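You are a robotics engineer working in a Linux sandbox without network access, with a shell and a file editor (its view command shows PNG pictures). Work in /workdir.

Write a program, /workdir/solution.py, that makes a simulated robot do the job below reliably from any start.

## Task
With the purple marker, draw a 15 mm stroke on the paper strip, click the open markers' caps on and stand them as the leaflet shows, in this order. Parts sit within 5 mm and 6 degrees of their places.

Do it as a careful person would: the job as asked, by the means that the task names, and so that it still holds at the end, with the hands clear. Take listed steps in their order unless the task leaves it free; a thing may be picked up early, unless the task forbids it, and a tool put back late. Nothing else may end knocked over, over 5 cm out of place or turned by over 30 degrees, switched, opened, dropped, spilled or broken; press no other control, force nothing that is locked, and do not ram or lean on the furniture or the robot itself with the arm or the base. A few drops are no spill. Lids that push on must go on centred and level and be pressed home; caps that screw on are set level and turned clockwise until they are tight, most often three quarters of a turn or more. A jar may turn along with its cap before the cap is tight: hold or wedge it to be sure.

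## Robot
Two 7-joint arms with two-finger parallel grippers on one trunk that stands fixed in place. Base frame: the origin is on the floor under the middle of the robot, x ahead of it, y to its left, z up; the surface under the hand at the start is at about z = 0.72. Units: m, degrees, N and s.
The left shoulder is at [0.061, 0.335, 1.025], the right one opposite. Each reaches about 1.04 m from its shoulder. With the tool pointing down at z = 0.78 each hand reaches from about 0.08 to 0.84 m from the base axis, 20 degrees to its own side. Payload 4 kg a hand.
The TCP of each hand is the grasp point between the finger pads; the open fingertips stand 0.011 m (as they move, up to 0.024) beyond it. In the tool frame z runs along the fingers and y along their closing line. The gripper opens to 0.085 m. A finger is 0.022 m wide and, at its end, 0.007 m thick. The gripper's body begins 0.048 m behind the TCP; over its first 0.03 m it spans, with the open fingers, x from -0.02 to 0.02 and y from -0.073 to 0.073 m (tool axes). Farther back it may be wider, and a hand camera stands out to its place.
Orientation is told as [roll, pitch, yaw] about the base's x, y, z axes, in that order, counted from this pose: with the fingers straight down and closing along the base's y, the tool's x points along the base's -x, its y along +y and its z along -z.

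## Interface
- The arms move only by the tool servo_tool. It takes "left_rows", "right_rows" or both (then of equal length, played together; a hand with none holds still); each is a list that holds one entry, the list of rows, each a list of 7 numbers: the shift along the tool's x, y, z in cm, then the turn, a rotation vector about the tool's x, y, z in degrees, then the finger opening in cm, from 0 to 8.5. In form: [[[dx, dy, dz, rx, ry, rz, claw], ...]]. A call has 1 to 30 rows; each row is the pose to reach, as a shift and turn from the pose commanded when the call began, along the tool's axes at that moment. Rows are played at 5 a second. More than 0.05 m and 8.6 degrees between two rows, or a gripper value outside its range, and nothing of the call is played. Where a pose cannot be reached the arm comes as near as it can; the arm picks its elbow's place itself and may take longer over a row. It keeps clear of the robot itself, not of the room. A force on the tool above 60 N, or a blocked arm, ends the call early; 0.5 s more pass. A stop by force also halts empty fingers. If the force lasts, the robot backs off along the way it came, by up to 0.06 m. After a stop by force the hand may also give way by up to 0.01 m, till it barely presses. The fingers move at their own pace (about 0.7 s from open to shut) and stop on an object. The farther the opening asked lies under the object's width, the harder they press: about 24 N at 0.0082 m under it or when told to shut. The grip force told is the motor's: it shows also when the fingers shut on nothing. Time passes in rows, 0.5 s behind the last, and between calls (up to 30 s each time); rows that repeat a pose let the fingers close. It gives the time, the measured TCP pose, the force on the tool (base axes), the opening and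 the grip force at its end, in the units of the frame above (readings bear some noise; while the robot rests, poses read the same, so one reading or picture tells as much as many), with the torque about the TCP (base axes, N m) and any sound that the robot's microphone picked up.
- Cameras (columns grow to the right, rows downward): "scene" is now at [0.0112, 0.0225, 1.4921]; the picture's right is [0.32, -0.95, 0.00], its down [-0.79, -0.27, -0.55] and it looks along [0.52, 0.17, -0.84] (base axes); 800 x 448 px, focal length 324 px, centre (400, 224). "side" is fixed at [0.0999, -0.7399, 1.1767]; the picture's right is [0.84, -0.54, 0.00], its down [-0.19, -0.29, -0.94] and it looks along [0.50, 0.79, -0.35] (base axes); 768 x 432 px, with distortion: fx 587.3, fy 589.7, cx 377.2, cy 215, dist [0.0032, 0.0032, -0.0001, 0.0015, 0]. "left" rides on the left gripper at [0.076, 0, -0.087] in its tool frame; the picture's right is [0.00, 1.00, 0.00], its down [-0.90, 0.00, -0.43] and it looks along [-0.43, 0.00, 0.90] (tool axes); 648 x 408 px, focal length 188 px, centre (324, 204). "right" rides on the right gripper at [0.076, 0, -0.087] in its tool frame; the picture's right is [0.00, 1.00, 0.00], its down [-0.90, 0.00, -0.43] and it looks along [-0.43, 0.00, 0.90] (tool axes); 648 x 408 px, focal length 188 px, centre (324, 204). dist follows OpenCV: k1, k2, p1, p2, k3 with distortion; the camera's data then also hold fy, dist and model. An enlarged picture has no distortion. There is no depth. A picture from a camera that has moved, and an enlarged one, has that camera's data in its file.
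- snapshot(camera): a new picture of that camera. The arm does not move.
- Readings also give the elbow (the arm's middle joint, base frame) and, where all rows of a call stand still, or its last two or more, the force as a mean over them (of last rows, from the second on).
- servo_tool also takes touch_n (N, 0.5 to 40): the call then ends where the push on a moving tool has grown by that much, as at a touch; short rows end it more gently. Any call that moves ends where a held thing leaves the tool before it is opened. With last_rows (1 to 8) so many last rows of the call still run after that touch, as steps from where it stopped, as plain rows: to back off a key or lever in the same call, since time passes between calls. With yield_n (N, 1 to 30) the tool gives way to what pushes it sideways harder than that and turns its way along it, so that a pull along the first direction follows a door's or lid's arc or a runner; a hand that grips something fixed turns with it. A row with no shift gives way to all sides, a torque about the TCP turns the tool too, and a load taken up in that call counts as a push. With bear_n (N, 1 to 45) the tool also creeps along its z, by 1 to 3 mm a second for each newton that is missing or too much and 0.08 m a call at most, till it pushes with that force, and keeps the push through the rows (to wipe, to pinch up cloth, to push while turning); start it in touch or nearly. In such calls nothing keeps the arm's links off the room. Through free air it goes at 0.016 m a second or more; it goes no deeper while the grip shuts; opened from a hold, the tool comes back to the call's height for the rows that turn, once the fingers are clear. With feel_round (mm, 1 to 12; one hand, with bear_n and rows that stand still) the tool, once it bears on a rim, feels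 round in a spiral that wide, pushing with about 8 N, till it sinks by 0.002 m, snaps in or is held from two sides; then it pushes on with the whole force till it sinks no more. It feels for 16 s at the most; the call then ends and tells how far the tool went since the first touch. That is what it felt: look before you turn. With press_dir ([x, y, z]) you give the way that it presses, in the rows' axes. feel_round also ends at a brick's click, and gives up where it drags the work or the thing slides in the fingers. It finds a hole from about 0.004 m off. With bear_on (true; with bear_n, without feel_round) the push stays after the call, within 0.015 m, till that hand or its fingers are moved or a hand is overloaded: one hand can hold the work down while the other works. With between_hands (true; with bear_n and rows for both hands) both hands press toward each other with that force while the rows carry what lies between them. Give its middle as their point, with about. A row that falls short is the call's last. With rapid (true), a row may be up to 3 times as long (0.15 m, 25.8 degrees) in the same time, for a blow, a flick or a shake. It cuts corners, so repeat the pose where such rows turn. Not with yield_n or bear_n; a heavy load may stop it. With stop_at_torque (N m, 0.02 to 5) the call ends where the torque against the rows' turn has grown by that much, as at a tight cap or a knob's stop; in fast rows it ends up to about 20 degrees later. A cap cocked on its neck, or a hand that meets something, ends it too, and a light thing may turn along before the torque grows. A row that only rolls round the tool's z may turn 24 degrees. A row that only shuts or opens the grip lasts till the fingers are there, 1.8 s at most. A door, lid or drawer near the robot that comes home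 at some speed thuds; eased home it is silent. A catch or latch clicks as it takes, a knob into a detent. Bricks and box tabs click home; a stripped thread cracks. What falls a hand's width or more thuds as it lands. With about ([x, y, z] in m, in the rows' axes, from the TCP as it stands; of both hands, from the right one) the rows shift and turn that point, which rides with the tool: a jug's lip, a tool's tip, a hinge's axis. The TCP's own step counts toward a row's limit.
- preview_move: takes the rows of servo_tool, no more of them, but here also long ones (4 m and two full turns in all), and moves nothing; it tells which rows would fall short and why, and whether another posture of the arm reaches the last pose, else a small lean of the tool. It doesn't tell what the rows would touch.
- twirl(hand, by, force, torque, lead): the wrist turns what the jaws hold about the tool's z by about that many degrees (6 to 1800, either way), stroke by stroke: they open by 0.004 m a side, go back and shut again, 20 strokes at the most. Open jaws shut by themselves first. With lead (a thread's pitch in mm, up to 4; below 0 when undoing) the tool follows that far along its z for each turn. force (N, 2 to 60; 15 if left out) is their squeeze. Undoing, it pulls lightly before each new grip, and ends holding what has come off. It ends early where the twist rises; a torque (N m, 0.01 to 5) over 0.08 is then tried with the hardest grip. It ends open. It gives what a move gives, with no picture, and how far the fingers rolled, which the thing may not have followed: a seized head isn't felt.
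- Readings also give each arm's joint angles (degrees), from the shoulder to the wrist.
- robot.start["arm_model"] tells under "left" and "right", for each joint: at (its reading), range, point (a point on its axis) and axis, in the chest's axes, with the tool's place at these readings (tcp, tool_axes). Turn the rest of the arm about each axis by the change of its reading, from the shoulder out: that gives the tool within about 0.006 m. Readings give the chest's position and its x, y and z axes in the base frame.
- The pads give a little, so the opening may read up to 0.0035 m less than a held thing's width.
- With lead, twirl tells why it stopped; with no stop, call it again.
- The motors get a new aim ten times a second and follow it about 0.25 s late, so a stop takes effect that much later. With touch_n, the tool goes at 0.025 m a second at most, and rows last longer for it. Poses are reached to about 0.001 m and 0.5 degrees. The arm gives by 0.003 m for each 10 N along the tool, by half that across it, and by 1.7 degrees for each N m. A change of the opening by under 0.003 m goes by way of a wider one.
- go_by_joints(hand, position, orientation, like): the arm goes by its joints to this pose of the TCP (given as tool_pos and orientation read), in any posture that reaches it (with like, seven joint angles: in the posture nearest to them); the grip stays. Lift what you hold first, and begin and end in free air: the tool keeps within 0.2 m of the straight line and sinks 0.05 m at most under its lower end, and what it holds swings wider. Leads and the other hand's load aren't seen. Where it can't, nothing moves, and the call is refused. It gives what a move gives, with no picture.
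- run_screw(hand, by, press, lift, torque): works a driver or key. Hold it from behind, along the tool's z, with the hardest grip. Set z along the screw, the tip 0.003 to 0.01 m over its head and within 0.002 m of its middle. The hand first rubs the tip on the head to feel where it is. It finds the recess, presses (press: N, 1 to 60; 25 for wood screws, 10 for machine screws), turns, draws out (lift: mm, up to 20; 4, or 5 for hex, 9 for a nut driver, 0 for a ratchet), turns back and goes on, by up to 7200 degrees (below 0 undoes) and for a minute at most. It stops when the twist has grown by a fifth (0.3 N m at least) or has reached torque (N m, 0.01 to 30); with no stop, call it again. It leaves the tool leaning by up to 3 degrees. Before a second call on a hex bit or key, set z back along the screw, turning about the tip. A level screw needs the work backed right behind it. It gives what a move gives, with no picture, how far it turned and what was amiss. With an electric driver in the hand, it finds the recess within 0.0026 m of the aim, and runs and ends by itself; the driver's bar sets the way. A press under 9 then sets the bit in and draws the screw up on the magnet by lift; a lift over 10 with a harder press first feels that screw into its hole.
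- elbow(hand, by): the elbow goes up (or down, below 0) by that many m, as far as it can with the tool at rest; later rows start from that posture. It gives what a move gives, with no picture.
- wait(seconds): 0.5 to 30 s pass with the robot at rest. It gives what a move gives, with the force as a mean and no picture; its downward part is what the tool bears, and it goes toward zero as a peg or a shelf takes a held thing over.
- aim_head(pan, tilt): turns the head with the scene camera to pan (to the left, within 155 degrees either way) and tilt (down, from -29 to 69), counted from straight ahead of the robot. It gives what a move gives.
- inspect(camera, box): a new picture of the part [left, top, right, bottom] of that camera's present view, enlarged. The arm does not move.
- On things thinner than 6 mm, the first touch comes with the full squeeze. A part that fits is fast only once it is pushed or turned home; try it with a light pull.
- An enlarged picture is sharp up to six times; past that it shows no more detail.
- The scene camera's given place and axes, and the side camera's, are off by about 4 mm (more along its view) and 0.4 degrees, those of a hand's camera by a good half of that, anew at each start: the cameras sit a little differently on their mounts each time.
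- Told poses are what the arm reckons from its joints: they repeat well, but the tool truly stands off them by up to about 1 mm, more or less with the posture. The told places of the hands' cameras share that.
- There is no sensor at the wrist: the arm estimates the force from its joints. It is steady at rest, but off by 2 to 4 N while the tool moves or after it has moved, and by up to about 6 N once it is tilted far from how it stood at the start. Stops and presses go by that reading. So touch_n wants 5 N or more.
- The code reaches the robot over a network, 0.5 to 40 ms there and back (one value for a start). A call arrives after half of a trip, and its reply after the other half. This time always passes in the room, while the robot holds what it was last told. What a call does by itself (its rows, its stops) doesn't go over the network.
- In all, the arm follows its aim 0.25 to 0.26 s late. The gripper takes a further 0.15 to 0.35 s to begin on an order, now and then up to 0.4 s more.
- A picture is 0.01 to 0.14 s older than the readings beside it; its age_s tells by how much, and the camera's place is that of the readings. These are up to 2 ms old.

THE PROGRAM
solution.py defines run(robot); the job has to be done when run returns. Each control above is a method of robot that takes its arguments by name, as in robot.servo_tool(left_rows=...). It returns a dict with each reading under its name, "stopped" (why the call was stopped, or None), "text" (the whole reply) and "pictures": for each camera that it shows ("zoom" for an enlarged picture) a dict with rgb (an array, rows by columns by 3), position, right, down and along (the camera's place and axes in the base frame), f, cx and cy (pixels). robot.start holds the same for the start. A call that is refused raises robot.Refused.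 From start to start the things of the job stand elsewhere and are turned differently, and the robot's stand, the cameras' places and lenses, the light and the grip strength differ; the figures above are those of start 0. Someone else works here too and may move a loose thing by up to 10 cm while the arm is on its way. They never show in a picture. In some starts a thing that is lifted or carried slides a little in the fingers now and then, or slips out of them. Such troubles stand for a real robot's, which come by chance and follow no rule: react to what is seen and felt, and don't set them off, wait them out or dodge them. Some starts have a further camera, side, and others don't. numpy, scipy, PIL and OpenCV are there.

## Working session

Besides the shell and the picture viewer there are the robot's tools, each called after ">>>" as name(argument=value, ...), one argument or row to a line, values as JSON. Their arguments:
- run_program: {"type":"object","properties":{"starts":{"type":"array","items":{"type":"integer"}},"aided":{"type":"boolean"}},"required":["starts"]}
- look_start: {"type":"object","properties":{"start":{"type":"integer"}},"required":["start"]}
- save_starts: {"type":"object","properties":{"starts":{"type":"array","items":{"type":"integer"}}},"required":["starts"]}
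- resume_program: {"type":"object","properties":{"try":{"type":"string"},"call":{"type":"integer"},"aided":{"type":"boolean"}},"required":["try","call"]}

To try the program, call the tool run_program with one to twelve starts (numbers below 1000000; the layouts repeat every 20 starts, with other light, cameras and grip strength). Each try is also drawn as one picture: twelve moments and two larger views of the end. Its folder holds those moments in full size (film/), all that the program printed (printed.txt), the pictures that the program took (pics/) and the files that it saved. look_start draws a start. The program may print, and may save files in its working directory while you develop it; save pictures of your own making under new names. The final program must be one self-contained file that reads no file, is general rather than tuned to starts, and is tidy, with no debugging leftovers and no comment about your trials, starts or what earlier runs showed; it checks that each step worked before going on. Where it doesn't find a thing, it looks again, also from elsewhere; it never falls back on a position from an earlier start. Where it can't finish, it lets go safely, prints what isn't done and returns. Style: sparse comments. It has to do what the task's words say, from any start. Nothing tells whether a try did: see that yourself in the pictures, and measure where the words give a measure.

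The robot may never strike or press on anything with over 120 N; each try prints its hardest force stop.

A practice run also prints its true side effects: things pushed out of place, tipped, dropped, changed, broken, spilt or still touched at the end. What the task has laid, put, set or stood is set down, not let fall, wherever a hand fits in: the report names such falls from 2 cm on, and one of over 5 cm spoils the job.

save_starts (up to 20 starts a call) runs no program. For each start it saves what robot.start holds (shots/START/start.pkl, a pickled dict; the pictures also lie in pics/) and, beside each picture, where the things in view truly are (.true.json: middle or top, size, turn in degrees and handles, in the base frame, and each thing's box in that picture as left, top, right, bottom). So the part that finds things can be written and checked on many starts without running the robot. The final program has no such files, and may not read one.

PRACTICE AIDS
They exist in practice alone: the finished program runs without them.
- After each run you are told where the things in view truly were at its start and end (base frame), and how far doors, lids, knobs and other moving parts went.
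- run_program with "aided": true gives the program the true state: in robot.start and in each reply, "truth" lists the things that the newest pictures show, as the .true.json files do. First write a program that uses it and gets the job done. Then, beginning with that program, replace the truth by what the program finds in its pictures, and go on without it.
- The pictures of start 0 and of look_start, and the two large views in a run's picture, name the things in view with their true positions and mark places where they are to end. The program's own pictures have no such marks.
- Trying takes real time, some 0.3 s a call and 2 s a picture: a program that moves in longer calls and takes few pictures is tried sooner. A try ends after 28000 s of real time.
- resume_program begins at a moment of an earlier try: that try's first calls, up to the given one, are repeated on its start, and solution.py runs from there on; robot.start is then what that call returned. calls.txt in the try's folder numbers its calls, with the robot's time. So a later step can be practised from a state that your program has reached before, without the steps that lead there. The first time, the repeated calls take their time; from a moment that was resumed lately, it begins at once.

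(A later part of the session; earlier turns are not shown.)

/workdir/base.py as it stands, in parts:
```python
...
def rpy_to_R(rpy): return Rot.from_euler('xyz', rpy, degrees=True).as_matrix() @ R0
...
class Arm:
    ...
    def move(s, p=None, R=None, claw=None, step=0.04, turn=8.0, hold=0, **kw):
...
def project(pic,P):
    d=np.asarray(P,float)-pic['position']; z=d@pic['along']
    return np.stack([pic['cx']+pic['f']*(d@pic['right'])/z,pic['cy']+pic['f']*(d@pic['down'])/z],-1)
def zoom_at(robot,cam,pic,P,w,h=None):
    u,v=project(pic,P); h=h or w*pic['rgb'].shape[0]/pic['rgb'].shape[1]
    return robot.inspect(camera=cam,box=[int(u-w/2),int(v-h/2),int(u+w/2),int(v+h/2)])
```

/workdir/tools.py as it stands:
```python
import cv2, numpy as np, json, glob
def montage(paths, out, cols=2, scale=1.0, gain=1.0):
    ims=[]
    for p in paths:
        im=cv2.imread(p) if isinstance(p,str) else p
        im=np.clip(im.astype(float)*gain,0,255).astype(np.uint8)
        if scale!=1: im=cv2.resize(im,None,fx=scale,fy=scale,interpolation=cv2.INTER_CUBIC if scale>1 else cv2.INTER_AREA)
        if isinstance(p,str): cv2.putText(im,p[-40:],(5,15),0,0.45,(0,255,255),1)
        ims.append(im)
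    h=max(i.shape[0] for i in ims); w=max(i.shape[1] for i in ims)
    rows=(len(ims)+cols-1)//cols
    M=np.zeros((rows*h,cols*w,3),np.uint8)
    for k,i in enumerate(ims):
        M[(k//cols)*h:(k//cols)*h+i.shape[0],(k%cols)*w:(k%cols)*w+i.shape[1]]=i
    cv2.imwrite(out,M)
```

>>> run_program(
  starts=[0],
  aided=true,
)

```text
start 0: the program ran to its end; ended at 65 s after 39 calls; force stops 0; side effects: set purple is still touched; set purple/cap is still touched; picture: runs/004_start0/film.png
truly, at the start (base frame, m): purple marker middle [0.485, -0.075, 0.738], turned -94.0 degrees; paper strip middle [0.625, 0.072, 0.724], its own corners [[0.476, 0.118, 0.722], [0.477, 0.024, 0.736], [0.774, 0.028, 0.733], [0.773, 0.123, 0.721]], 100% lying open; bamboo stand middle [0.54, 0.195, 0.743], turned -87.0 degrees; yellow marker middle [0.479, -0.168, 0.738], turned -94.0 degrees; orange marker middle [0.488, -0.013, 0.738], turned -93.0 degrees; pink marker middle [0.475, -0.23, 0.738], turned -94.0 degrees; lime marker middle [0.481, -0.137, 0.738], turned -94.0 degrees; teal marker middle [0.487, -0.044, 0.738], turned -94.0 degrees; brown marker middle [0.477, -0.197, 0.738], turned -94.0 degrees; grey marker middle [0.483, -0.106, 0.738], turned -93.0 degrees; yellow marker cap middle [0.516, 0.467, 0.745], turned -94.0 degrees; orange marker cap middle [0.558, 0.423, 0.745], turned -94.0 degrees; pink marker cap middle [0.521, 0.551, 0.745], turned -94.0 degrees; purple marker cap middle [0.563, 0.507, 0.745], turned -94.0 degrees; lime marker cap middle [0.514, 0.426, 0.745], turned -94.0 degrees; teal marker cap middle [0.565, 0.549, 0.745], turned -94.0 degrees
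truly, at the end (base frame, m): purple marker middle [0.55, 0.05, 0.883], turned 16.0 degrees; paper strip middle [0.625, 0.072, 0.724], its own corners [[0.476, 0.118, 0.722], [0.477, 0.024, 0.736], [0.774, 0.028, 0.733], [0.773, 0.123, 0.721]], 100% lying open; bamboo stand middle [0.54, 0.195, 0.743], turned -87.0 degrees; yellow marker middle [0.479, -0.168, 0.738], turned -93.0 degrees; orange marker middle [0.488, -0.013, 0.738], turned -93.0 degrees; pink marker middle [0.475, -0.23, 0.738], turned -94.0 degrees; lime marker middle [0.481, -0.137, 0.738], turned -94.0 degrees; teal marker middle [0.486, -0.044, 0.738], turned -94.0 degrees; brown marker middle [0.477, -0.197, 0.738], turned -93.0 degrees; grey marker middle [0.483, -0.106, 0.738], turned -93.0 degrees; yellow marker cap middle [0.516, 0.467, 0.745], turned -94.0 degrees; orange marker cap middle [0.558, 0.423, 0.745], turned -94.0 degrees; pink marker cap middle [0.521, 0.551, 0.745], turned -94.0 degrees; purple marker cap middle [0.55, 0.05, 0.977], turned -130.0 degrees; lime marker cap middle [0.514, 0.426, 0.745], turned -94.0 degrees; teal marker cap middle [0.565, 0.549, 0.745], turned -94.0 degrees
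2, -0.2, -3.5] T [0.38, -0.21, -0.02] gap 0.0152 24.0 J [35.1, 66.0, 26.0, 66.6, -86.0, 55.4, -70.8] None []
dz2 t 33.6 [0.6674, 0.1314, 0.785] [-0.1, -45.1, 80.0] F [-1.1, -0.9, -3.9] T [0.46, -0.23, -0.04] gap 0.0152 23.9 J [35.1, 66.2, 25.9, 66.6, -86.1, 55.3, -70.6] None []
dz1 t 34.8 [0.6672, 0.1314, 0.7836] [-0.1, -45.1, 80.0] F [-1.4, -0.9, -4.8] T [0.59, -0.27, -0.07] gap 0.0152 24.0 J [35.1, 66.3, 25.8, 66.6, -86.1, 55.2, -70.5] None []
dz0 t 35.9 [0.6673, 0.1315, 0.7835] [-0.2, -45.1, 80.1] F [-0.6, -1.0, -2.9] T [0.59, -0.21, -0.01] gap 0.0152 23.5 J [35.1, 66.3, 25.9, 66.5, -86.1, 55.2, -70.6] None []
dz-1 t 37.0 [0.6673, 0.1315, 0.7835] [-0.2, -45.1, 80.1] F [-0.2, -0.6, -2.2] T [0.57, -0.22, 0.01] gap 0.0152 23.4 J [35.1, 66.3, 25.9, 66.5, -86.1, 55.2, -70.6] None []
dz-2 t 38.1 [0.6673, 0.1316, 0.7834] [-0.1, -45.0, 80.1] F [-0.6, -0.8, -0.5] T [0.45, -0.17, -0.03] gap 0.0152 23.5 J [35.1, 66.3, 25.9, 66.4, -86.0, 55.1, -70.7] None []
stroke t 40.9 [0.6532, 0.1299, 0.7834] [-0.6, -44.9, 80.4] F [1.1, -0.1, -1.5] T [0.43, -0.31, -0.13] gap 0.0152 23.5 J [35.9, 64.6, 25.0, 70.6, -87.1, 53.8, -67.6] None []
up t 42.2 [0.6514, 0.131, 0.8114] [-0.1, -45.1, 80.0] F [-0.2, -0.1, -2.5] T [0.34, -0.09, -0.17] gap 0.0152 23.8 J [36.7, 62.2, 26.8, 71.0, -85.9, 55.6, -70.4] None []
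unturn t 47.9 [0.5204, 0.0003, 0.9001] [0.1, -0.2, -159.9] F [0.8, 1.2, -1.3] T [-0.25, 0.04, -0.08] gap 0.0152 23.8 J [51.3, 43.9, 30.4, 73.1, -22.1, 69.0, 0.1] None []
present t 52.4 [0.54, 0.0393, 0.8756] [153.7, 90.0, 23.6] F [0.3, 0.0, -2.5] T [0.47, -0.53, 0.06] gap 0.0152 23.5 J [-2.2, 78.0, -34.3, 125.5, 35.7, -84.4, 38.6] None []
capabove t 54.1 [0.5626, 0.5074, 0.8214] [0.3, 0.0, 176.4] F [-1.3, -1.1, 1.3] T [0.17, -0.11, -0.09] gap 0.0299 0.0 J [-40.0, 49.7, -36.8, 84.6, 32.7, 56.8, -1.6] None []
capdown t 56.3 [0.5629, 0.5072, 0.7659] [0.2, 0.1, 176.4] F [0.6, -1.7, 1.5] T [0.22, 0.07, -0.08] gap 0.0299 0.0 J [-38.8, 54.4, -34.4, 86.7, 36.3, 50.3, -4.4] None []
capgrip t 58.2 [0.5629, 0.5072, 0.7659] [0.2, 0.1, 176.4] F [-1.1, -1.4, 2.4] T [0.23, -0.14, -0.1] gap 0.0167 22.9 J [-38.8, 54.4, -34.4, 86.7, 36.3, 50.3, -4.4] None []
caplift t 59.8 [0.5636, 0.5068, 0.8119] [0.2, 0.1, 176.4] F [-0.4, -1.0, 0.5] T [0.0, 0.01, -0.17] gap 0.0167 23.6 J [-39.7, 50.4, -36.3, 85.1, 33.3, 55.5, -2.2] None []
capover t 64.5 [0.5498, 0.0497, 0.9976] [-0.1, 0.1, 140.2] F [0.3, 0.3, 0.5] T [-0.09, -0.03, -0.17] gap 0.0167 23.6 J [8.6, 44.9, -48.5, 61.4, 32.1, 85.9, -10.1] None []
```

```bash
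cd /workdir; head -10 runs/004_start0/printed.txt; ls runs/004_start0/pics | grep png | tr '\n' ' '; python3 -c "
from tools import *
import glob
f=sorted(glob.glob('runs/004_start0/pics/*.png'))[5:]
montage(f[:4]+f[6:],'tmp/a.png',3,0.8,1.5)
"
```

```text
joints t 8.1 [0.5, 0.4, 0.9799] [0.1, -0.2, -179.7] F [0.0, 0.0, 1.1] T [-0.17, 0.06, -0.16] gap 0.0851 0.1 J [-38.7, 28.9, -45.1, 90.2, 21.2, 70.1, -10.6] None []
joints t 16.1 [0.4502, -0.0997, 0.95] [-0.2, -0.2, -179.9] F [1.1, 0.7, -0.7] T [-0.14, 0.2, 0.01] gap 0.0851 0.1 J [56.5, 27.7, 39.1, 94.3, -19.2, 64.9, -12.2] None []
above t 17.9 [0.4772, -0.0745, 0.8031] [0.2, 0.1, 176.5] F [-0.4, 0.4, 0.0] T [-0.12, -0.06, -0.05] gap 0.0211 0.0 J [51.9, 44.0, 32.9, 97.1, -30.2, 48.0, -9.2] None []
down t 20.0 [0.477, -0.0741, 0.754] [0.1, 0.0, 176.5] F [-1.1, 1.2, 1.7] T [-0.13, -0.22, 0.17] gap 0.0209 0.0 J [50.4, 49.0, 30.4, 98.4, -34.3, 42.2, -6.0] None []
grip t 21.8 [0.4769, -0.074, 0.7531] [0.1, 0.0, 176.5] F [-1.7, 0.9, -1.3] T [-0.18, -0.16, 0.18] gap 0.0152 23.6 J [50.4, 49.1, 30.3, 98.4, -34.4, 42.1, -6.0] None []
lift t 23.3 [0.4764, -0.0746, 0.8534] [0.2, 0.0, 176.5] F [1.4, 0.1, -0.9] T [-0.09, 0.11, 0.0] gap 0.0152 23.9 J [54.3, 39.7, 36.7, 94.8, -27.6, 54.9, -11.2] None []
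turn t 26.6 [0.5997, -0.0003, 0.8799] [-0.1, -45.2, 79.9] F [-2.7, -0.8, -4.4] T [0.38, -0.52, -0.19] gap 0.0152 23.8 J [30.6, 47.2, 29.9, 92.3, -82.2, 62.7, -57.3] None []
over t 28.7 [0.6683, 0.1301, 0.8838] [-0.1, -45.2, 80.1] F [-1.3, 1.2, -5.5] T [0.44, -0.34, -0.33] gap 0.0152 23.5 J [36.5, 58.0, 29.8, 65.3, -79.6, 60.4, -80.6] None []
near t 31.4 [0.6671, 0.132, 0.789] [-0.1, -45.1, 80.0] F [-1.2, -0.1, -3.1] T [0.3, -0.3, -0.05] gap 0.0152 23.8 J [35.2, 65.8, 26.1, 66.6, -85.9, 55.5, -71.0] None []
dz4 t 32.5 [0.6672, 0.1313, 0.7865] [-0.1, -45.1, 80.0] F [-1.2, -0.2, -3.5] T [0.38, -0.21, -0.02] gap 0.0152 24.0 J [35.1, 66.0, 26.0, 66.6, -86.0, 55.4, -70.8] None []
000_left.png 000_right.png 000_scene.png 000_side.png 010_right.png 022_right.png 023_zoom.png 027_right.png 028_zoom.png 033_right.png 036_left.png 041_left.png 042_zoom.png 045_left.png 046_right.png 047_side.png 048_scene.png 
```

View /workdir/tmp/a.png

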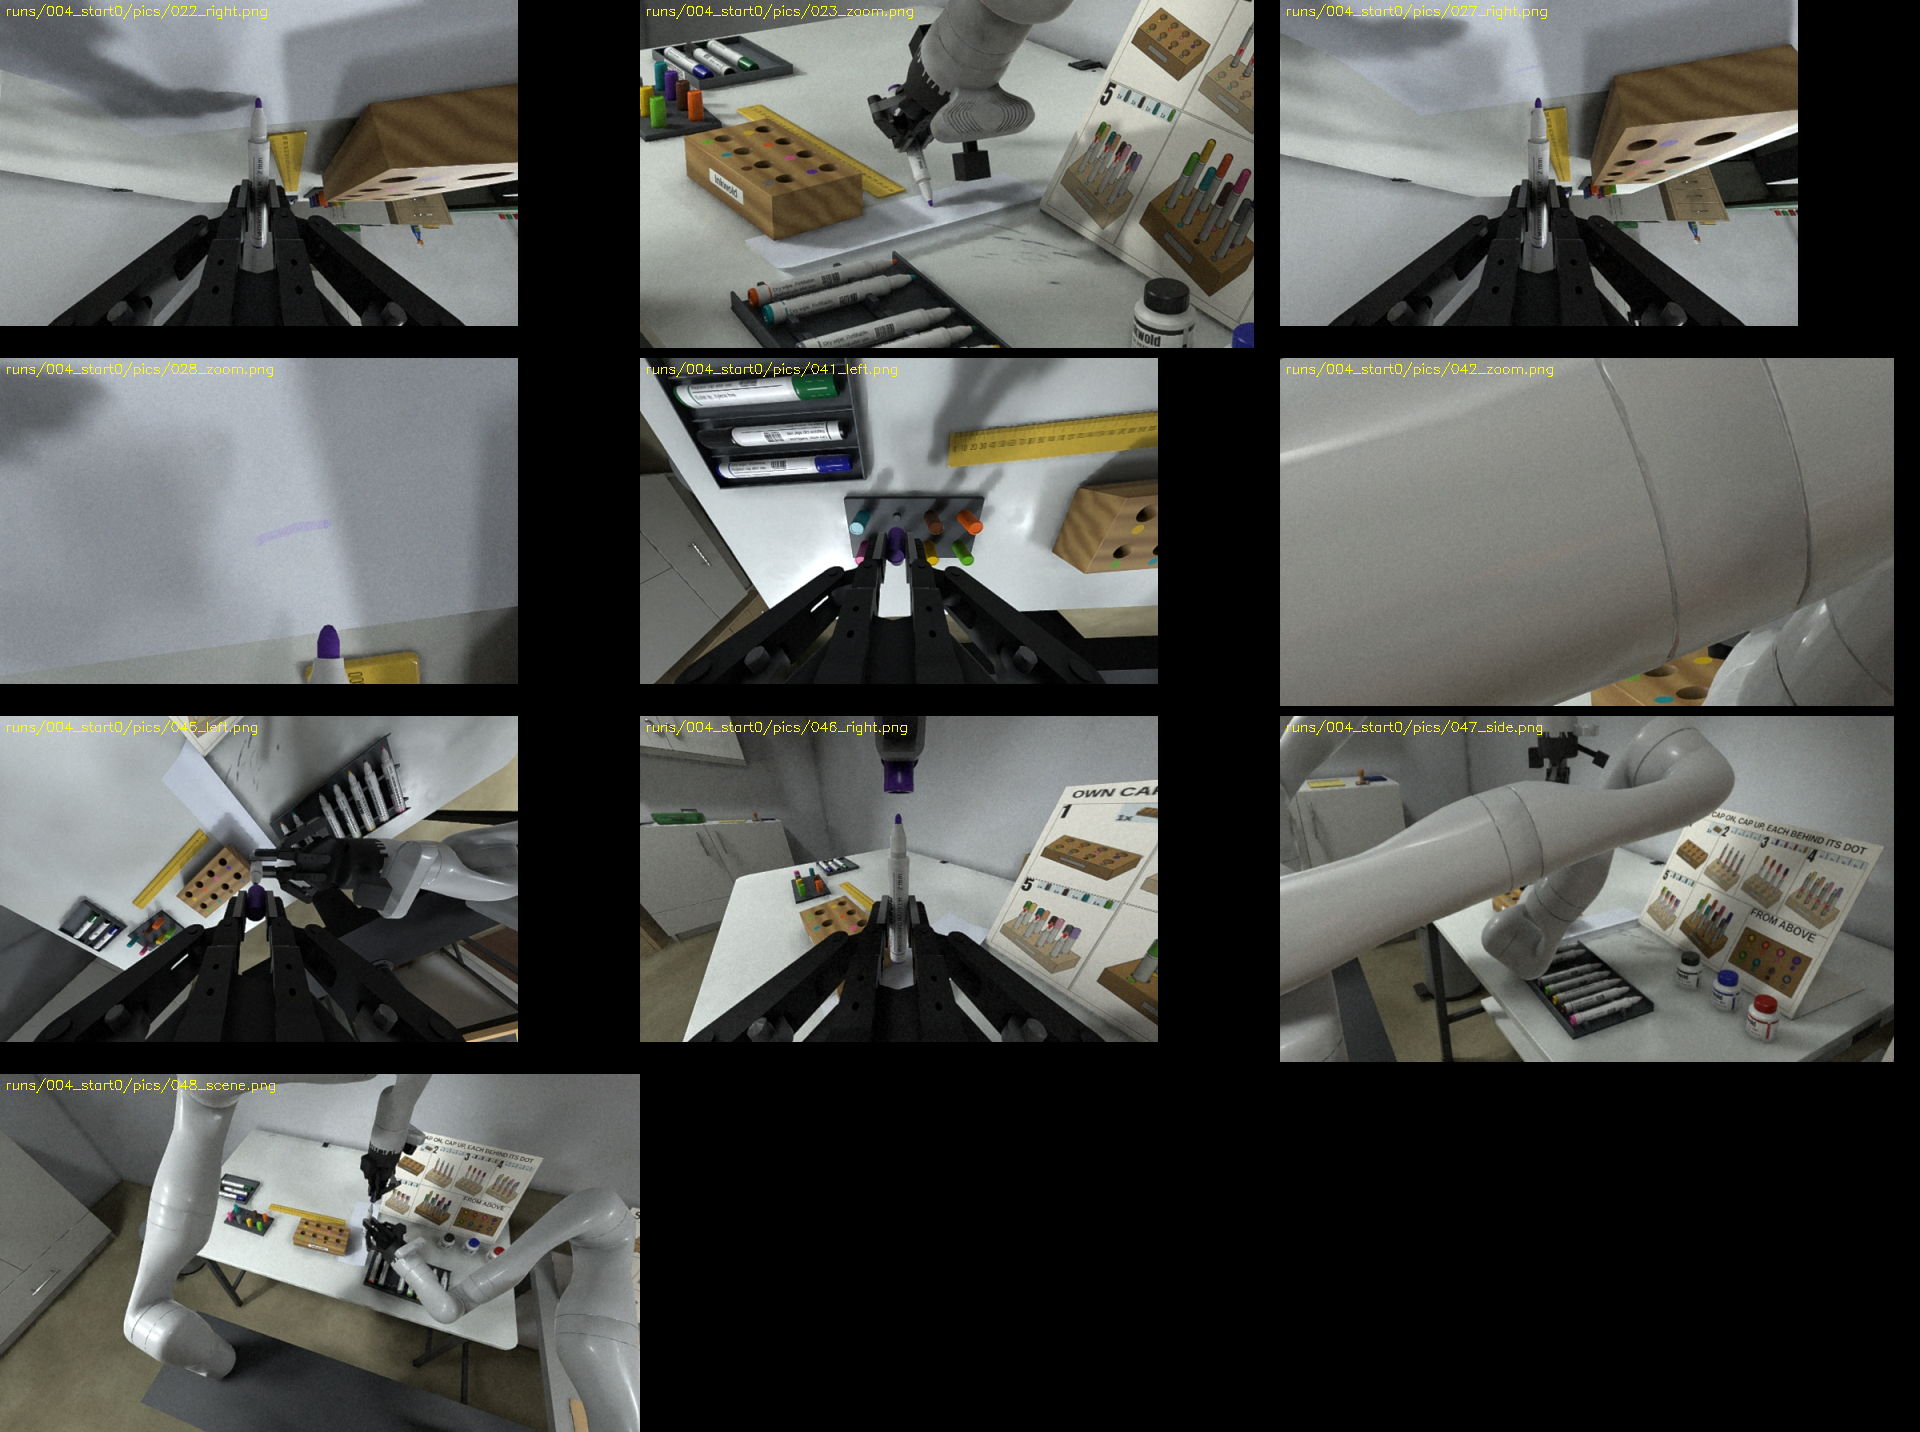

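```bash
cd /workdir; cat > show.py <<'E'
def show(tag,r,n):
    print(tag,'t',r['t'],r[n+'_tool_pos'],np.round(r[n+'_orientation'],1).tolist(),'F',r[n+'_contact_force'],'gap',r[n+'_finger_gap'],r[n+'_gripper_force'],r['stopped'],[l for l in r['text'].split('\n') if not l.startswith(('left','right','chest','head','t:'))], [k for k in r if not k.startswith(('left','right','chest','head','t','stopped','pictures'))])
E
cat > body.py <<'E'
def run(robot):
    L,Rr=Arm(robot,'left'),Arm(robot,'right')
    L.claw=Rr.claw=0
    L.p=np.array([0.55,0.05,0.998]); L.R=rpy_to_R([0,0,140])
    show('approach',L.move([0.55,0.05,0.962],step=0.005,hold=2),'left')
    robot.snapshot(camera='right')
    for k in range(12):
        r=L.move(L.p+[0,0,-0.002],hold=2); show('press',r,'left'); print('    R',r['right_tool_pos'],r['right_contact_force'])
        if 'click' in r['text']: break
    pic=robot.snapshot(camera='right')['pictures']['right']
    zoom_at(robot,'right',pic,[0.55,0.05,0.93],150)
    r=L.move(L.p+[0,0,0.004],hold=2); show('relax',r,'left'); print('    R',r['right_tool_pos'],r['right_contact_force'])
    show('open',Rr.move(claw=4,hold=3),'right')
    show('back',Rr.move(Rr.p-Rr.R[:,2]*0.08),'right')
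    robot.snapshot(camera='right')
    a=np.radians(-87.4); ex=np.array([np.cos(a),np.sin(a),0]); ey=np.array([-np.sin(a),np.cos(a),0])
    h=np.array([0.54,0.195,0.766])+ex*0.063+ey*0.029
    print(h)
    show('over',L.move([h[0],h[1],0.96]),'left')
    show('over',L.move([h[0],h[1],0.915],step=0.01,hold=2),'left')
    pic=robot.snapshot(camera='left')['pictures']['left']
    zoom_at(robot,'left',pic,h,108)
    show('insert',L.move([h[0],h[1],0.855],step=0.004,touch_n=6),'left')
    show('relax',L.move(L.p+[0,0,0.001],hold=2),'left')
    show('open',L.move(claw=3,hold=3),'left')
    show('up',L.move(L.p+[0,0,0.06],step=0.01),'left')
    robot.snapshot(camera='left');robot.snapshot(camera='right')
E
cat base.py show.py body.py > solution.py; tail -8 runs/004_start0/calls.txt
```

```text
32 59.8 s snapshot
33 59.8 s inspect
34 61.5 s servo_tool
35 64.5 s servo_tool
36 64.5 s snapshot
37 64.6 s snapshot
38 64.6 s snapshot
39 64.6 s snapshot
```

>>> resume_program(
  try="runs/004_start0",
  call=35,
)

```text
start 0: the program ran to its end; ended at 97 s after 30 calls; force stops 0; side effects: none; picture: runs/005_start0/film.png
truly, at the start (base frame, m): purple marker middle [0.485, -0.075, 0.738], turned -94.0 degrees; paper strip middle [0.625, 0.072, 0.724], its own corners [[0.476, 0.118, 0.722], [0.477, 0.024, 0.736], [0.774, 0.028, 0.733], [0.773, 0.123, 0.721]], 100% lying open; bamboo stand middle [0.54, 0.195, 0.743], turned -87.0 degrees; yellow marker middle [0.479, -0.168, 0.738], turned -94.0 degrees; orange marker middle [0.488, -0.013, 0.738], turned -93.0 degrees; pink marker middle [0.475, -0.23, 0.738], turned -94.0 degrees; lime marker middle [0.481, -0.137, 0.738], turned -94.0 degrees; teal marker middle [0.487, -0.044, 0.738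], turned -94.0 degrees; brown marker middle [0.477, -0.197, 0.738], turned -94.0 degrees; grey marker middle [0.483, -0.106, 0.738], turned -93.0 degrees; yellow marker cap middle [0.516, 0.467, 0.745], turned -94.0 degrees; orange marker cap middle [0.558, 0.423, 0.745], turned -94.0 degrees; pink marker cap middle [0.521, 0.551, 0.745], turned -94.0 degrees; purple marker cap middle [0.563, 0.507, 0.745], turned -94.0 degrees; lime marker cap middle [0.514, 0.426, 0.745], turned -94.0 degrees; teal marker cap middle [0.565, 0.549, 0.745], turned -94.0 degrees
truly, at the end (base frame, m): purple marker middle [0.572, 0.134, 0.794], turned 16.0 degrees; paper strip middle [0.625, 0.072, 0.724], its own corners [[0.476, 0.118, 0.722], [0.477, 0.024, 0.736], [0.774, 0.028, 0.733], [0.773, 0.123, 0.721]], 100% lying open; bamboo stand middle [0.54, 0.195, 0.743], turned -87.0 degrees; yellow marker middle [0.479, -0.168, 0.738], turned -93.0 degrees; orange marker middle [0.488, -0.013, 0.738], turned -93.0 degrees; pink marker middle [0.475, -0.23, 0.738], turned -94.0 degrees; lime marker middle [0.481, -0.137, 0.738], turned -94.0 degrees; teal marker middle [0.486, -0.044, 0.738], turned -94.0 degrees; brown marker middle [0.477, -0.197, 0.738], turned -93.0 degrees; grey marker middle [0.483, -0.106, 0.738], turned -93.0 degrees; yellow marker cap middle [0.516, 0.467, 0.745], turned -94.0 degrees; orange marker cap middle [0.558, 0.423, 0.745], turned -94.0 degrees; pink marker cap middle [0.521, 0.551, 0.745], turned -94.0 degrees; purple marker cap middle [0.572, 0.134, 0.849], turned -130.0 degrees; lime marker cap middle [0.514, 0.426, 0.745], turned -94.0 degrees; teal marker cap middle [0.565, 0.549, 0.745], turned -94.0 degrees
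0.2, 140.2] F [-1.5, 0.9, 9.2] gap 0.0167 24.3 None [] []
    R [0.54, 0.0388, 0.8735] [0.4, -2.5, -10.2]
press t 73.8 [0.5506, 0.0498, 0.9558] [-0.1, 0.3, 140.2] F [-1.4, 1.2, 11.7] gap 0.0167 23.5 None [] []
    R [0.5401, 0.0384, 0.8728] [0.3, -3.8, -13.1]
press t 75.0 [0.5505, 0.0497, 0.9555] [-0.2, 0.3, 140.2] F [-0.7, 1.7, 12.9] gap 0.0167 24.0 None [] []
    R [0.54, 0.0382, 0.8723] [0.8, -3.4, -14.9]
press t 76.1 [0.5505, 0.0499, 0.955] [-0.2, 0.5, 140.2] F [-0.7, 0.9, 15.4] gap 0.0167 23.6 None [] []
    R [0.5398, 0.0385, 0.8718] [1.1, -3.1, -18.5]
press t 77.2 [0.5507, 0.0494, 0.9537] [-0.2, 0.5, 140.2] F [-1.0, 1.7, 16.1] gap 0.0167 24.1 None [] []
    R [0.5399, 0.0385, 0.8716] [1.5, -3.0, -19.3]
press t 78.4 [0.5507, 0.0497, 0.9515] [-0.2, 0.6, 140.2] F [-1.0, 0.2, 17.0] gap 0.0167 23.6 None [] []
    R [0.5397, 0.0387, 0.8717] [0.5, -2.4, -18.5]
press t 79.5 [0.5508, 0.0496, 0.9492] [-0.2, 0.6, 140.2] F [-0.5, 0.7, 16.4] gap 0.0167 23.7 None [] []
    R [0.5397, 0.0387, 0.8717] [0.5, -1.8, -18.5]
press t 80.6 [0.5512, 0.0493, 0.9475] [-0.2, 0.6, 140.2] F [-0.4, 0.4, 16.6] gap 0.0167 23.4 None [] []
    R [0.5398, 0.0387, 0.8717] [0.5, -2.3, -19.2]
relax t 81.8 [0.551, 0.0495, 0.9489] [-0.2, 0.5, 140.2] F [-0.5, 0.7, 13.4] gap 0.0167 23.7 None [] []
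    R [0.5399, 0.0389, 0.8734] [-1.6, -1.0, -16.7]
open t 84.5 [0.5402, 0.0381, 0.8759] [-146.3, 90.0, 83.6] F [-2.8, -0.9, -5.2] gap 0.04 0.1 None [] []
back t 85.6 [0.4889, -0.0228, 0.8761] [-66.0, 90.0, 164.0] F [-2.0, 0.6, -3.5] gap 0.04 0.1 None [] []
[0.57182801 0.13338038 0.766     ]
over t 86.8 [0.5715, 0.133, 0.9602] [0.0, 0.2, 140.1] F [-0.4, -0.8, 1.0] gap 0.0167 24.1 None [] []
over t 88.7 [0.5715, 0.1337, 0.915] [0.0, 0.1, 140.2] F [0.7, -0.9, 2.1] gap 0.0167 23.8 None [] []
insert t 92.5 [0.5721, 0.1335, 0.8619] [0.0, 0.1, 140.2] F [0.6, -0.2, 2.2] gap 0.0167 24.0 stopped in row 16 (left hand): the force on the tool changed by as much as was asked; the commanded pose now lies on the row's line, as far along as the tool got ["stopped in row 16 (left hand): the force on the tool changed by as much as was asked; the commanded pose now lies on the row's line, as far along as the tool got"] []
relax t 93.6 [0.5721, 0.1337, 0.8627] [0.0, 0.1, 140.2] F [0.6, -0.7, 1.1] gap 0.0167 23.6 None [] []
open t 95.3 [0.5718, 0.1336, 0.8625] [0.0, 0.1, 140.2] F [0.4, 0.1, 1.0] gap 0.0299 0.1 None [] []
up t 97.3 [0.5715, 0.1335, 0.9236] [-0.1, 0.2, 140.1] F [0.7, -1.7, 0.4] gap 0.0299 0.0 None [] []
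```

```bash
cd /workdir; head -14 runs/005_start0/printed.txt;  python3 -c "
from tools import *
import glob
f=sorted(glob.glob('runs/005_start0/pics/*.png'))
print(f)
montage(f[-7:-4]+f[-3:],'tmp/a.png',3,0.9,1.5)
"
```

```text
approach t 67.0 [0.55, 0.0501, 0.962] [0.0, 0.1, 140.2] F [0.8, -2.1, 1.1] gap 0.0167 23.2 None [] []
press t 68.2 [0.5498, 0.05, 0.9601] [0.0, 0.1, 140.2] F [1.1, -0.6, 1.5] gap 0.0167 24.0 None [] []
    R [0.54, 0.039, 0.8752] [-1.2, -2.0, -2.6]
press t 69.3 [0.55, 0.0502, 0.9589] [0.0, 0.1, 140.2] F [0.7, -0.1, 4.3] gap 0.0167 24.0 None [] []
    R [0.5397, 0.0387, 0.8744] [-0.9, -1.7, -4.0]
press t 70.5 [0.55, 0.0501, 0.958] [-0.2, 0.1, 140.2] F [-0.3, -0.8, 5.5] gap 0.0167 23.5 None ['heard: snap'] ['heard']
    R [0.5398, 0.0386, 0.8744] [0.0, -1.8, -5.1]
press t 71.6 [0.5503, 0.0504, 0.9573] [-0.2, 0.1, 140.2] F [-1.0, -0.1, 7.5] gap 0.0167 24.1 None [] []
    R [0.54, 0.0388, 0.8738] [0.2, -2.3, -8.1]
press t 72.7 [0.5505, 0.0503, 0.957] [-0.2, 0.2, 140.2] F [-1.5, 0.9, 9.2] gap 0.0167 24.3 None [] []
    R [0.54, 0.0388, 0.8735] [0.4, -2.5, -10.2]
press t 73.8 [0.5506, 0.0498, 0.9558] [-0.1, 0.3, 140.2] F [-1.4, 1.2, 11.7] gap 0.0167 23.5 None [] []
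    R [0.5401, 0.0384, 0.8728] [0.3, -3.8, -13.1]
press t 75.0 [0.5505, 0.0497, 0.9555] [-0.2, 0.3, 140.2] F [-0.7, 1.7, 12.9] gap 0.0167 24.0 None [] []
['runs/005_start0/pics/048_right.png', 'runs/005_start0/pics/063_right.png', 'runs/005_start0/pics/064_zoom.png', 'runs/005_start0/pics/069_right.png', 'runs/005_start0/pics/072_left.png', 'runs/005_start0/pics/073_zoom.png', 'runs/005_start0/pics/079_left.png', 'runs/005_start0/pics/080_right.png']
```

View /workdir/tmp/a.png

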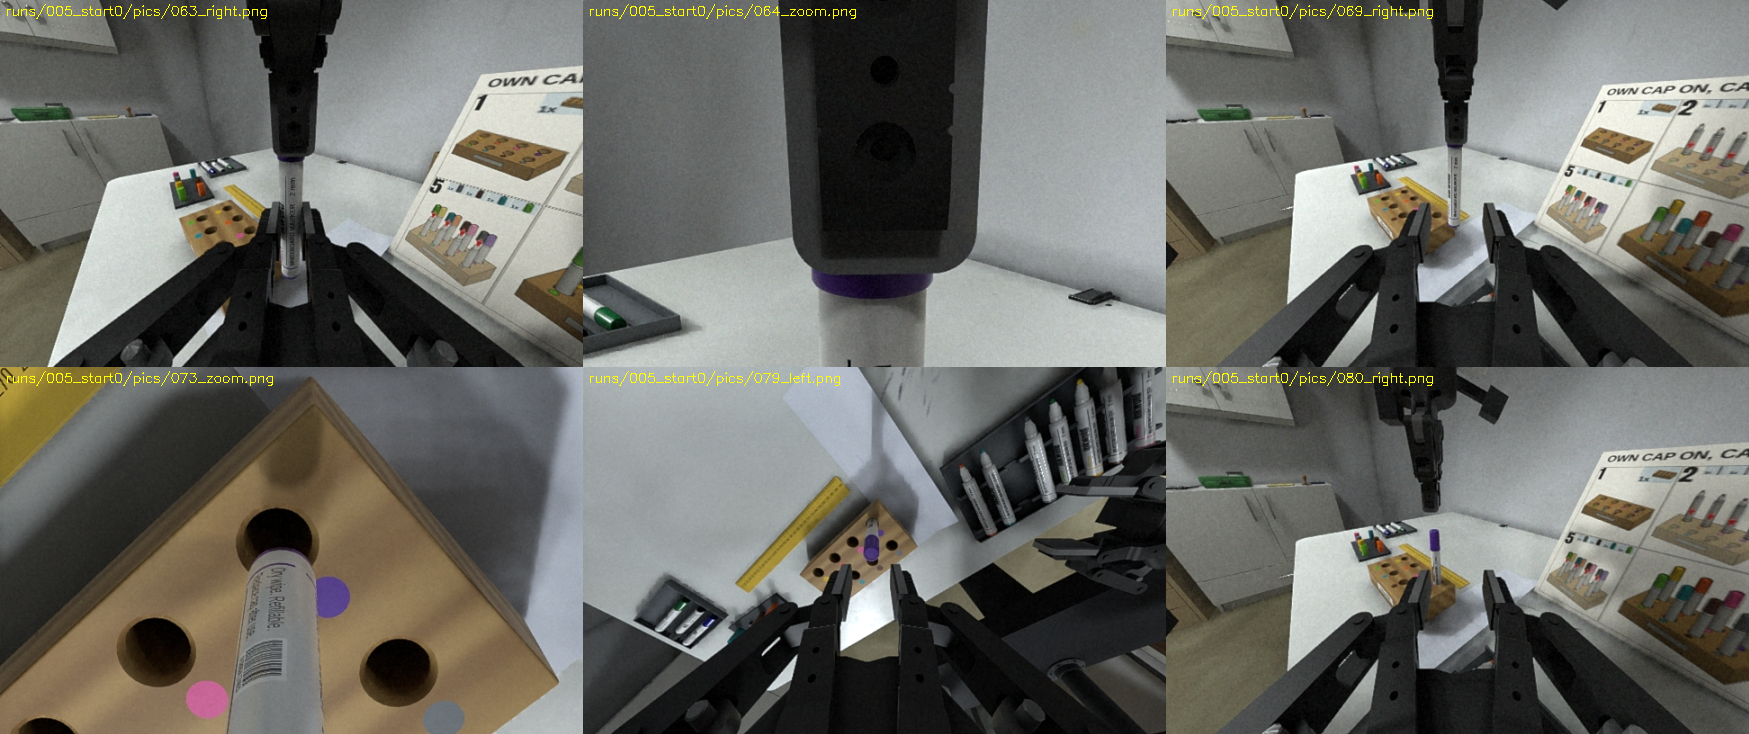

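```bash
cd /workdir; sed -n 6,12p runs/004_start0/calls.txt; cat > body.py <<'E'
def run(robot):
    L,Rr=Arm(robot,'left'),Arm(robot,'right')
    Rr.claw=0
    nib=np.array([0.074,0,0.015])
    def ori(t): return Rot.from_euler('z',-100,degrees=True).as_matrix()@Rot.from_euler('y',t,degrees=True).as_matrix()@rpy_to_R([0,0,180])
    for (x,y,t,dz,step) in [(0.74,0.105,45,-0.0005,0.002),(0.74,0.095,45,-0.003,0.002),(0.74,0.085,45,-0.003,0.0006),(0.74,0.075,45,-0.003,0.008),(0.70,0.105,57,-0.002,0.002),(0.70,0.095,33,-0.002,0.002),(0.70,0.085,45,-0.006,0.002)]:
        D=ori(t); spot=np.array([x,y,0.72])
        show('near',Rr.move(spot+[0,0,0.02]-D@nib,D,step=0.02,hold=2),'right')
        show('down',Rr.move(spot+[0,0,dz]-D@nib,step=0.005,hold=2),'right')
        show('stroke',Rr.move(Rr.p+[-0.017,0,0],step=step,hold=1),'right')
        Rr.move(Rr.p+[0,0,0.02],step=0.01)
    Rr.move([0.66,0.09,0.80],rpy_to_R([0,0,180-100]))
    Rr.move([0.71,0.15,0.80])
    pic=robot.snapshot(camera='right')['pictures']['right']
    zoom_at(robot,'right',pic,[0.71,0.09,0.72],160)
    Rr.move([0.71,0.03,0.80],rpy_to_R([0,0,180]))
    pic=robot.snapshot(camera='right')['pictures']['right']
    zoom_at(robot,'right',pic,[0.71,0.09,0.72],160)
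E
cat base.py show.py body.py > solution.py
```

```text
6 23.3 s servo_tool
7 23.3 s snapshot
8 26.6 s servo_tool
9 28.7 s servo_tool
10 31.4 s servo_tool
11 32.5 s servo_tool
12 33.6 s servo_tool
```

>>> resume_program(
  try="runs/004_start0",
  call=9,
)

```text
start 0: the program ran to its end; ended at 88 s after 35 calls; force stops 0; side effects: set purple is still touched; picture: runs/006_start0/film.png
truly, at the start (base frame, m): purple marker middle [0.485, -0.075, 0.738], turned -94.0 degrees; paper strip middle [0.625, 0.072, 0.724], its own corners [[0.476, 0.118, 0.722], [0.477, 0.024, 0.736], [0.774, 0.028, 0.733], [0.773, 0.123, 0.721]], 100% lying open; bamboo stand middle [0.54, 0.195, 0.743], turned -87.0 degrees; yellow marker middle [0.479, -0.168, 0.738], turned -94.0 degrees; orange marker middle [0.488, -0.013, 0.738], turned -93.0 degrees; pink marker middle [0.475, -0.23, 0.738], turned -94.0 degrees; lime marker middle [0.481, -0.137, 0.738], turned -94.0 degrees; teal marker middle [0.487, -0.044, 0.738], turned -94.0 degrees; brown marker middle [0.477, -0.197, 0.738], turned -94.0 degrees; grey marker middle [0.483, -0.106, 0.738], turned -93.0 degrees; yellow marker cap middle [0.516, 0.467, 0.745], turned -94.0 degrees; orange marker cap middle [0.558, 0.423, 0.745], turned -94.0 degrees; pink marker cap middle [0.521, 0.551, 0.745], turned -94.0 degrees; purple marker cap middle [0.563, 0.507, 0.745], turned -94.0 degrees; lime marker cap middle [0.514, 0.426, 0.745], turned -94.0 degrees; teal marker cap middle [0.565, 0.549, 0.745], turned -94.0 degrees
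truly, at the end (base frame, m): purple marker middle [0.666, -0.031, 0.784], turned -85.0 degrees; paper strip middle [0.625, 0.072, 0.724], its own corners [[0.476, 0.118, 0.722], [0.477, 0.024, 0.736], [0.774, 0.028, 0.733], [0.773, 0.123, 0.721]], 100% lying open; bamboo stand middle [0.54, 0.195, 0.743], turned -87.0 degrees; yellow marker middle [0.479, -0.168, 0.738], turned -93.0 degrees; orange marker middle [0.488, -0.013, 0.738], turned -93.0 degrees; pink marker middle [0.475, -0.23, 0.738], turned -94.0 degrees; lime marker middle [0.481, -0.137, 0.738], turned -94.0 degrees; teal marker middle [0.486, -0.044, 0.738], turned -94.0 degrees; brown marker middle [0.477, -0.197, 0.738], turned -93.0 degrees; grey marker middle [0.483, -0.106, 0.738], turned -93.0 degrees; yellow marker cap middle [0.516, 0.467, 0.745], turned -94.0 degrees; orange marker cap middle [0.558, 0.423, 0.745], turned -94.0 degrees; pink marker cap middle [0.521, 0.551, 0.745], turned -94.0 degrees; purple marker cap middle [0.563, 0.507, 0.745], turned -94.0 degrees; lime marker cap middle [0.514, 0.426, 0.745], turned -94.0 degrees; teal marker cap middle [0.565, 0.549, 0.745], turned -94.0 degrees
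near t 31.6 [0.7472, 0.1467, 0.8019] [0.1, -44.9, 80.0] F [-0.8, 0.1, -3.8] gap 0.0152 23.7 None [] []
down t 33.5 [0.7467, 0.1468, 0.7835] [0.1, -44.8, 80.0] F [-1.0, -1.4, -0.9] gap 0.0152 24.4 None [] []
stroke t 36.0 [0.7307, 0.1463, 0.7834] [-0.3, -44.8, 80.3] F [2.0, -1.4, -1.2] gap 0.0152 23.5 None [] []
near t 38.4 [0.7464, 0.1365, 0.8019] [0.1, -44.9, 80.0] F [-1.1, 0.2, -3.3] gap 0.0152 24.0 None [] []
down t 40.4 [0.7469, 0.1371, 0.7834] [-0.1, -44.8, 80.2] F [-1.1, -1.1, 0.9] gap 0.0152 24.1 None [] []
stroke t 42.9 [0.7317, 0.1368, 0.7832] [-0.4, -44.9, 80.5] F [1.8, -0.7, 0.6] gap 0.0152 24.0 None [] []
near t 45.3 [0.7459, 0.1265, 0.8016] [0.1, -44.9, 80.0] F [-0.3, -0.4, -1.9] gap 0.0152 23.7 None [] []
down t 47.2 [0.7469, 0.127, 0.783] [0.0, -44.8, 80.0] F [-1.2, 1.0, 0.4] gap 0.0152 23.7 None [] []
stroke t 53.7 [0.7314, 0.1261, 0.7825] [-0.5, -44.8, 80.5] F [3.6, -0.1, 0.7] gap 0.0152 23.6 None [] []
near t 56.0 [0.7464, 0.1165, 0.8022] [0.1, -44.9, 80.0] F [-0.9, 0.1, -4.4] gap 0.0152 23.2 None [] []
down t 57.9 [0.7471, 0.1168, 0.7823] [0.1, -44.8, 80.0] F [-1.1, 1.9, 2.2] gap 0.0152 24.2 None [] []
stroke t 59.2 [0.7306, 0.1161, 0.7816] [-0.1, -44.8, 80.2] F [2.2, -1.6, -0.6] gap 0.0152 24.0 None [] []
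near t 61.7 [0.7044, 0.133, 0.8088] [-0.2, -56.7, 80.0] F [0.5, -1.4, -3.4] gap 0.0152 23.7 None [] []
down t 63.6 [0.7046, 0.1328, 0.7891] [0.0, -56.9, 79.9] F [2.0, -1.4, 0.5] gap 0.0152 23.6 None [] []
stroke t 66.2 [0.6883, 0.1323, 0.7892] [-0.3, -57.0, 80.1] F [1.5, 0.8, -0.3] gap 0.0152 23.9 None [] []
near t 69.2 [0.7088, 0.1485, 0.7917] [0.0, -32.8, 79.9] F [-0.2, 0.0, -1.8] gap 0.0152 24.0 None [] []
down t 71.2 [0.7088, 0.1494, 0.771] [0.0, -32.8, 79.9] F [1.0, 1.0, 1.8] gap 0.0152 24.1 None [] []
stroke t 73.7 [0.6929, 0.1478, 0.7711] [-0.2, -32.7, 80.1] F [1.4, -0.5, 1.1] gap 0.0152 23.6 None [] []
near t 76.1 [0.7064, 0.1266, 0.8023] [0.0, -44.8, 80.0] F [0.5, 0.1, -4.8] gap 0.0152 23.9 None [] []
down t 78.3 [0.7071, 0.1273, 0.7801] [-0.2, -44.6, 80.1] F [-1.0, -0.3, 3.1] gap 0.0152 23.5 None [] []
stroke t 80.8 [0.6921, 0.1262, 0.78] [-0.6, -44.7, 80.4] F [2.6, -0.1, -0.9] gap 0.0152 23.7 None [] []
```

```bash
cd /workdir; cat >> tools.py <<'E'
def load(p):
    p=p[:-4] if p.endswith('.png') else p
    d=json.load(open(p+'.json')); d={k:(np.array(v) if isinstance(v,list) else v) for k,v in d.items()}; d['rgb']=np.ascontiguousarray(cv2.imread(p+'.png')[...,::-1]); return d
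E
python3 -c "
from tools import *
import glob
f=sorted(glob.glob('runs/006_start0/pics/*zoom.png'))
print(f)
montage(f,'tmp/a.png',2,1.2,1.5)
"
```

```text
['runs/006_start0/pics/053_zoom.png', 'runs/006_start0/pics/057_zoom.png']
```

View /workdir/tmp/a.png

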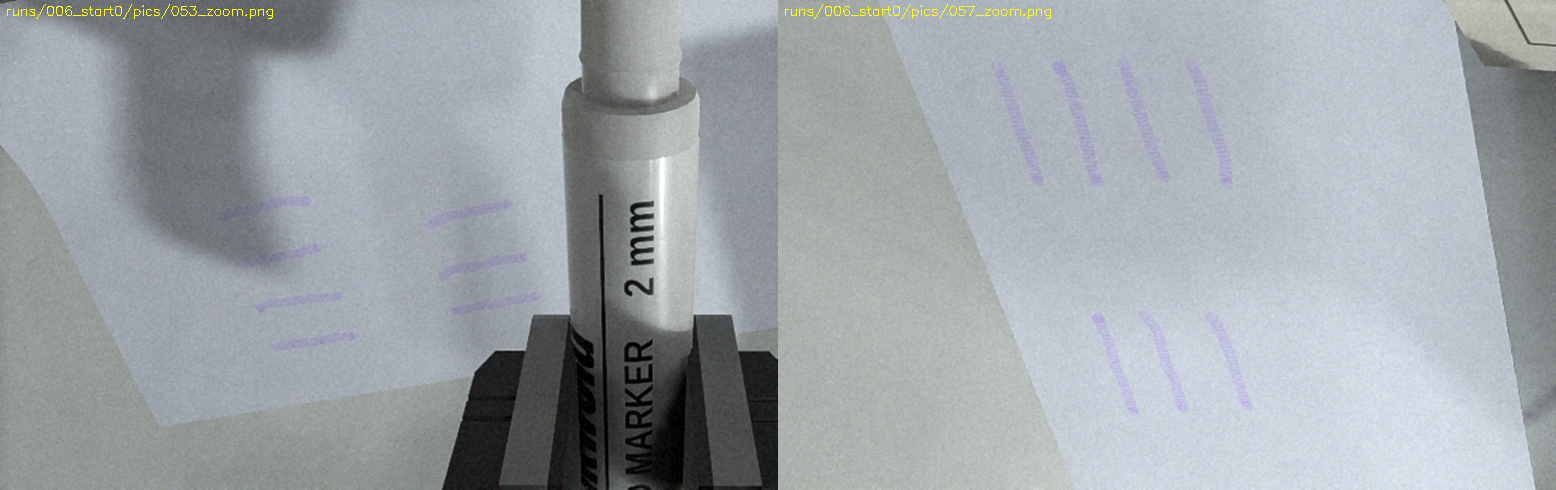

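```bash
cd /workdir; python3 - <<'E'
import pickle,numpy as np,cv2
from base import *
from tools import *
ims=[]
for i in range(20):
    s=pickle.load(open(f'shots/{i}/start.pkl','rb')); P=s['pictures']
    out=[]
    for n in ('left','right'):
        R=rpy_to_R(s[n+'_orientation']); p=P[n]
        out+= [np.round(R.T@(p['position']-s[n+'_tool_pos'])*1000,1), np.round(R.T@p['along'],3), np.round(R.T@p['right'],3)]
    if i<6: print(i,*out)
    ims.append(cv2.resize(P['left']['rgb'][215:300,215:435,::-1],None,fx=2,fy=2,interpolation=cv2.INTER_CUBIC))
montage(ims[:16],'tmp/a.png',4,1,1.8)
pic=load(sorted(glob.glob('runs/006_start0/pics/*zoom.png'))[1])
res=0.0001
u,v=np.meshgrid(np.arange(0.67,0.76,res),np.arange(0.115,0.065,-res))
q=project(pic,np.stack([u,v,u*0+0.7215],-1)).astype(np.float32)
im=cv2.remap(pic['rgb'],q[...,0],q[...,1],cv2.INTER_LINEAR).astype(np.float32)+1
l=np.log(cv2.GaussianBlur(im,(0,0),3)); c=(l[...,0]+l[...,2])/2-l[...,1]
c-=np.median(c); print(c.max(), c.std())
n,lab,st,_=cv2.connectedComponentsWithStats((c>0.045).astype(np.uint8))
print(st[st[:,4]>500])
E
```

```text
0 [ 75.2   0.5 -87.3] [-0.43  -0.001  0.903] [-0.002  1.     0.   ] [ 75.8  -0.6 -87.3] [-0.43  -0.001  0.903] [-0.002  1.     0.   ]
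1 [ 75.5  -0.4 -87. ] [-0.43   0.002  0.903] [ 0.002  1.    -0.001] [ 76.4   0.1 -87.3] [-0.43  -0.     0.903] [0.    1.    0.001]
2 [ 75.3  -0.2 -87.1] [-0.43  -0.     0.903] [-0.  1.  0.] [ 76.2  -0.5 -87.2] [-0.43  -0.     0.903] [0. 1. 0.]
3 [ 75.7  -0.4 -87.1] [-0.431 -0.     0.902] [0.001 1.    0.001] [ 76.    0.4 -87.5] [-0.432  0.     0.902] [0.001 1.    0.   ]
4 [ 75.6  -0.2 -87.1] [-0.429  0.     0.903] [-0.001  1.    -0.001] [ 76.1   0.6 -87.3] [-0.428 -0.001  0.904] [-0.001  1.     0.001]
5 [ 76.2   0.1 -87.1] [-0.43   0.     0.903] [-0.  1. -0.] [ 75.4   0.  -87.3] [-0.431  0.     0.902] [0.001 1.    0.   ]
0.12951851 0.016549442
[[     0      0    900    500 426603]
 [   509     62    183     23   3191]
 [   102     78    191     26   3487]
 [   507    161    189     27   3406]
 [   106    167    189     33   3386]
 [   514    269    183     28   3292]
 [   113    287    177     34   3206]
 [   503    379    192     27   3429]]
```

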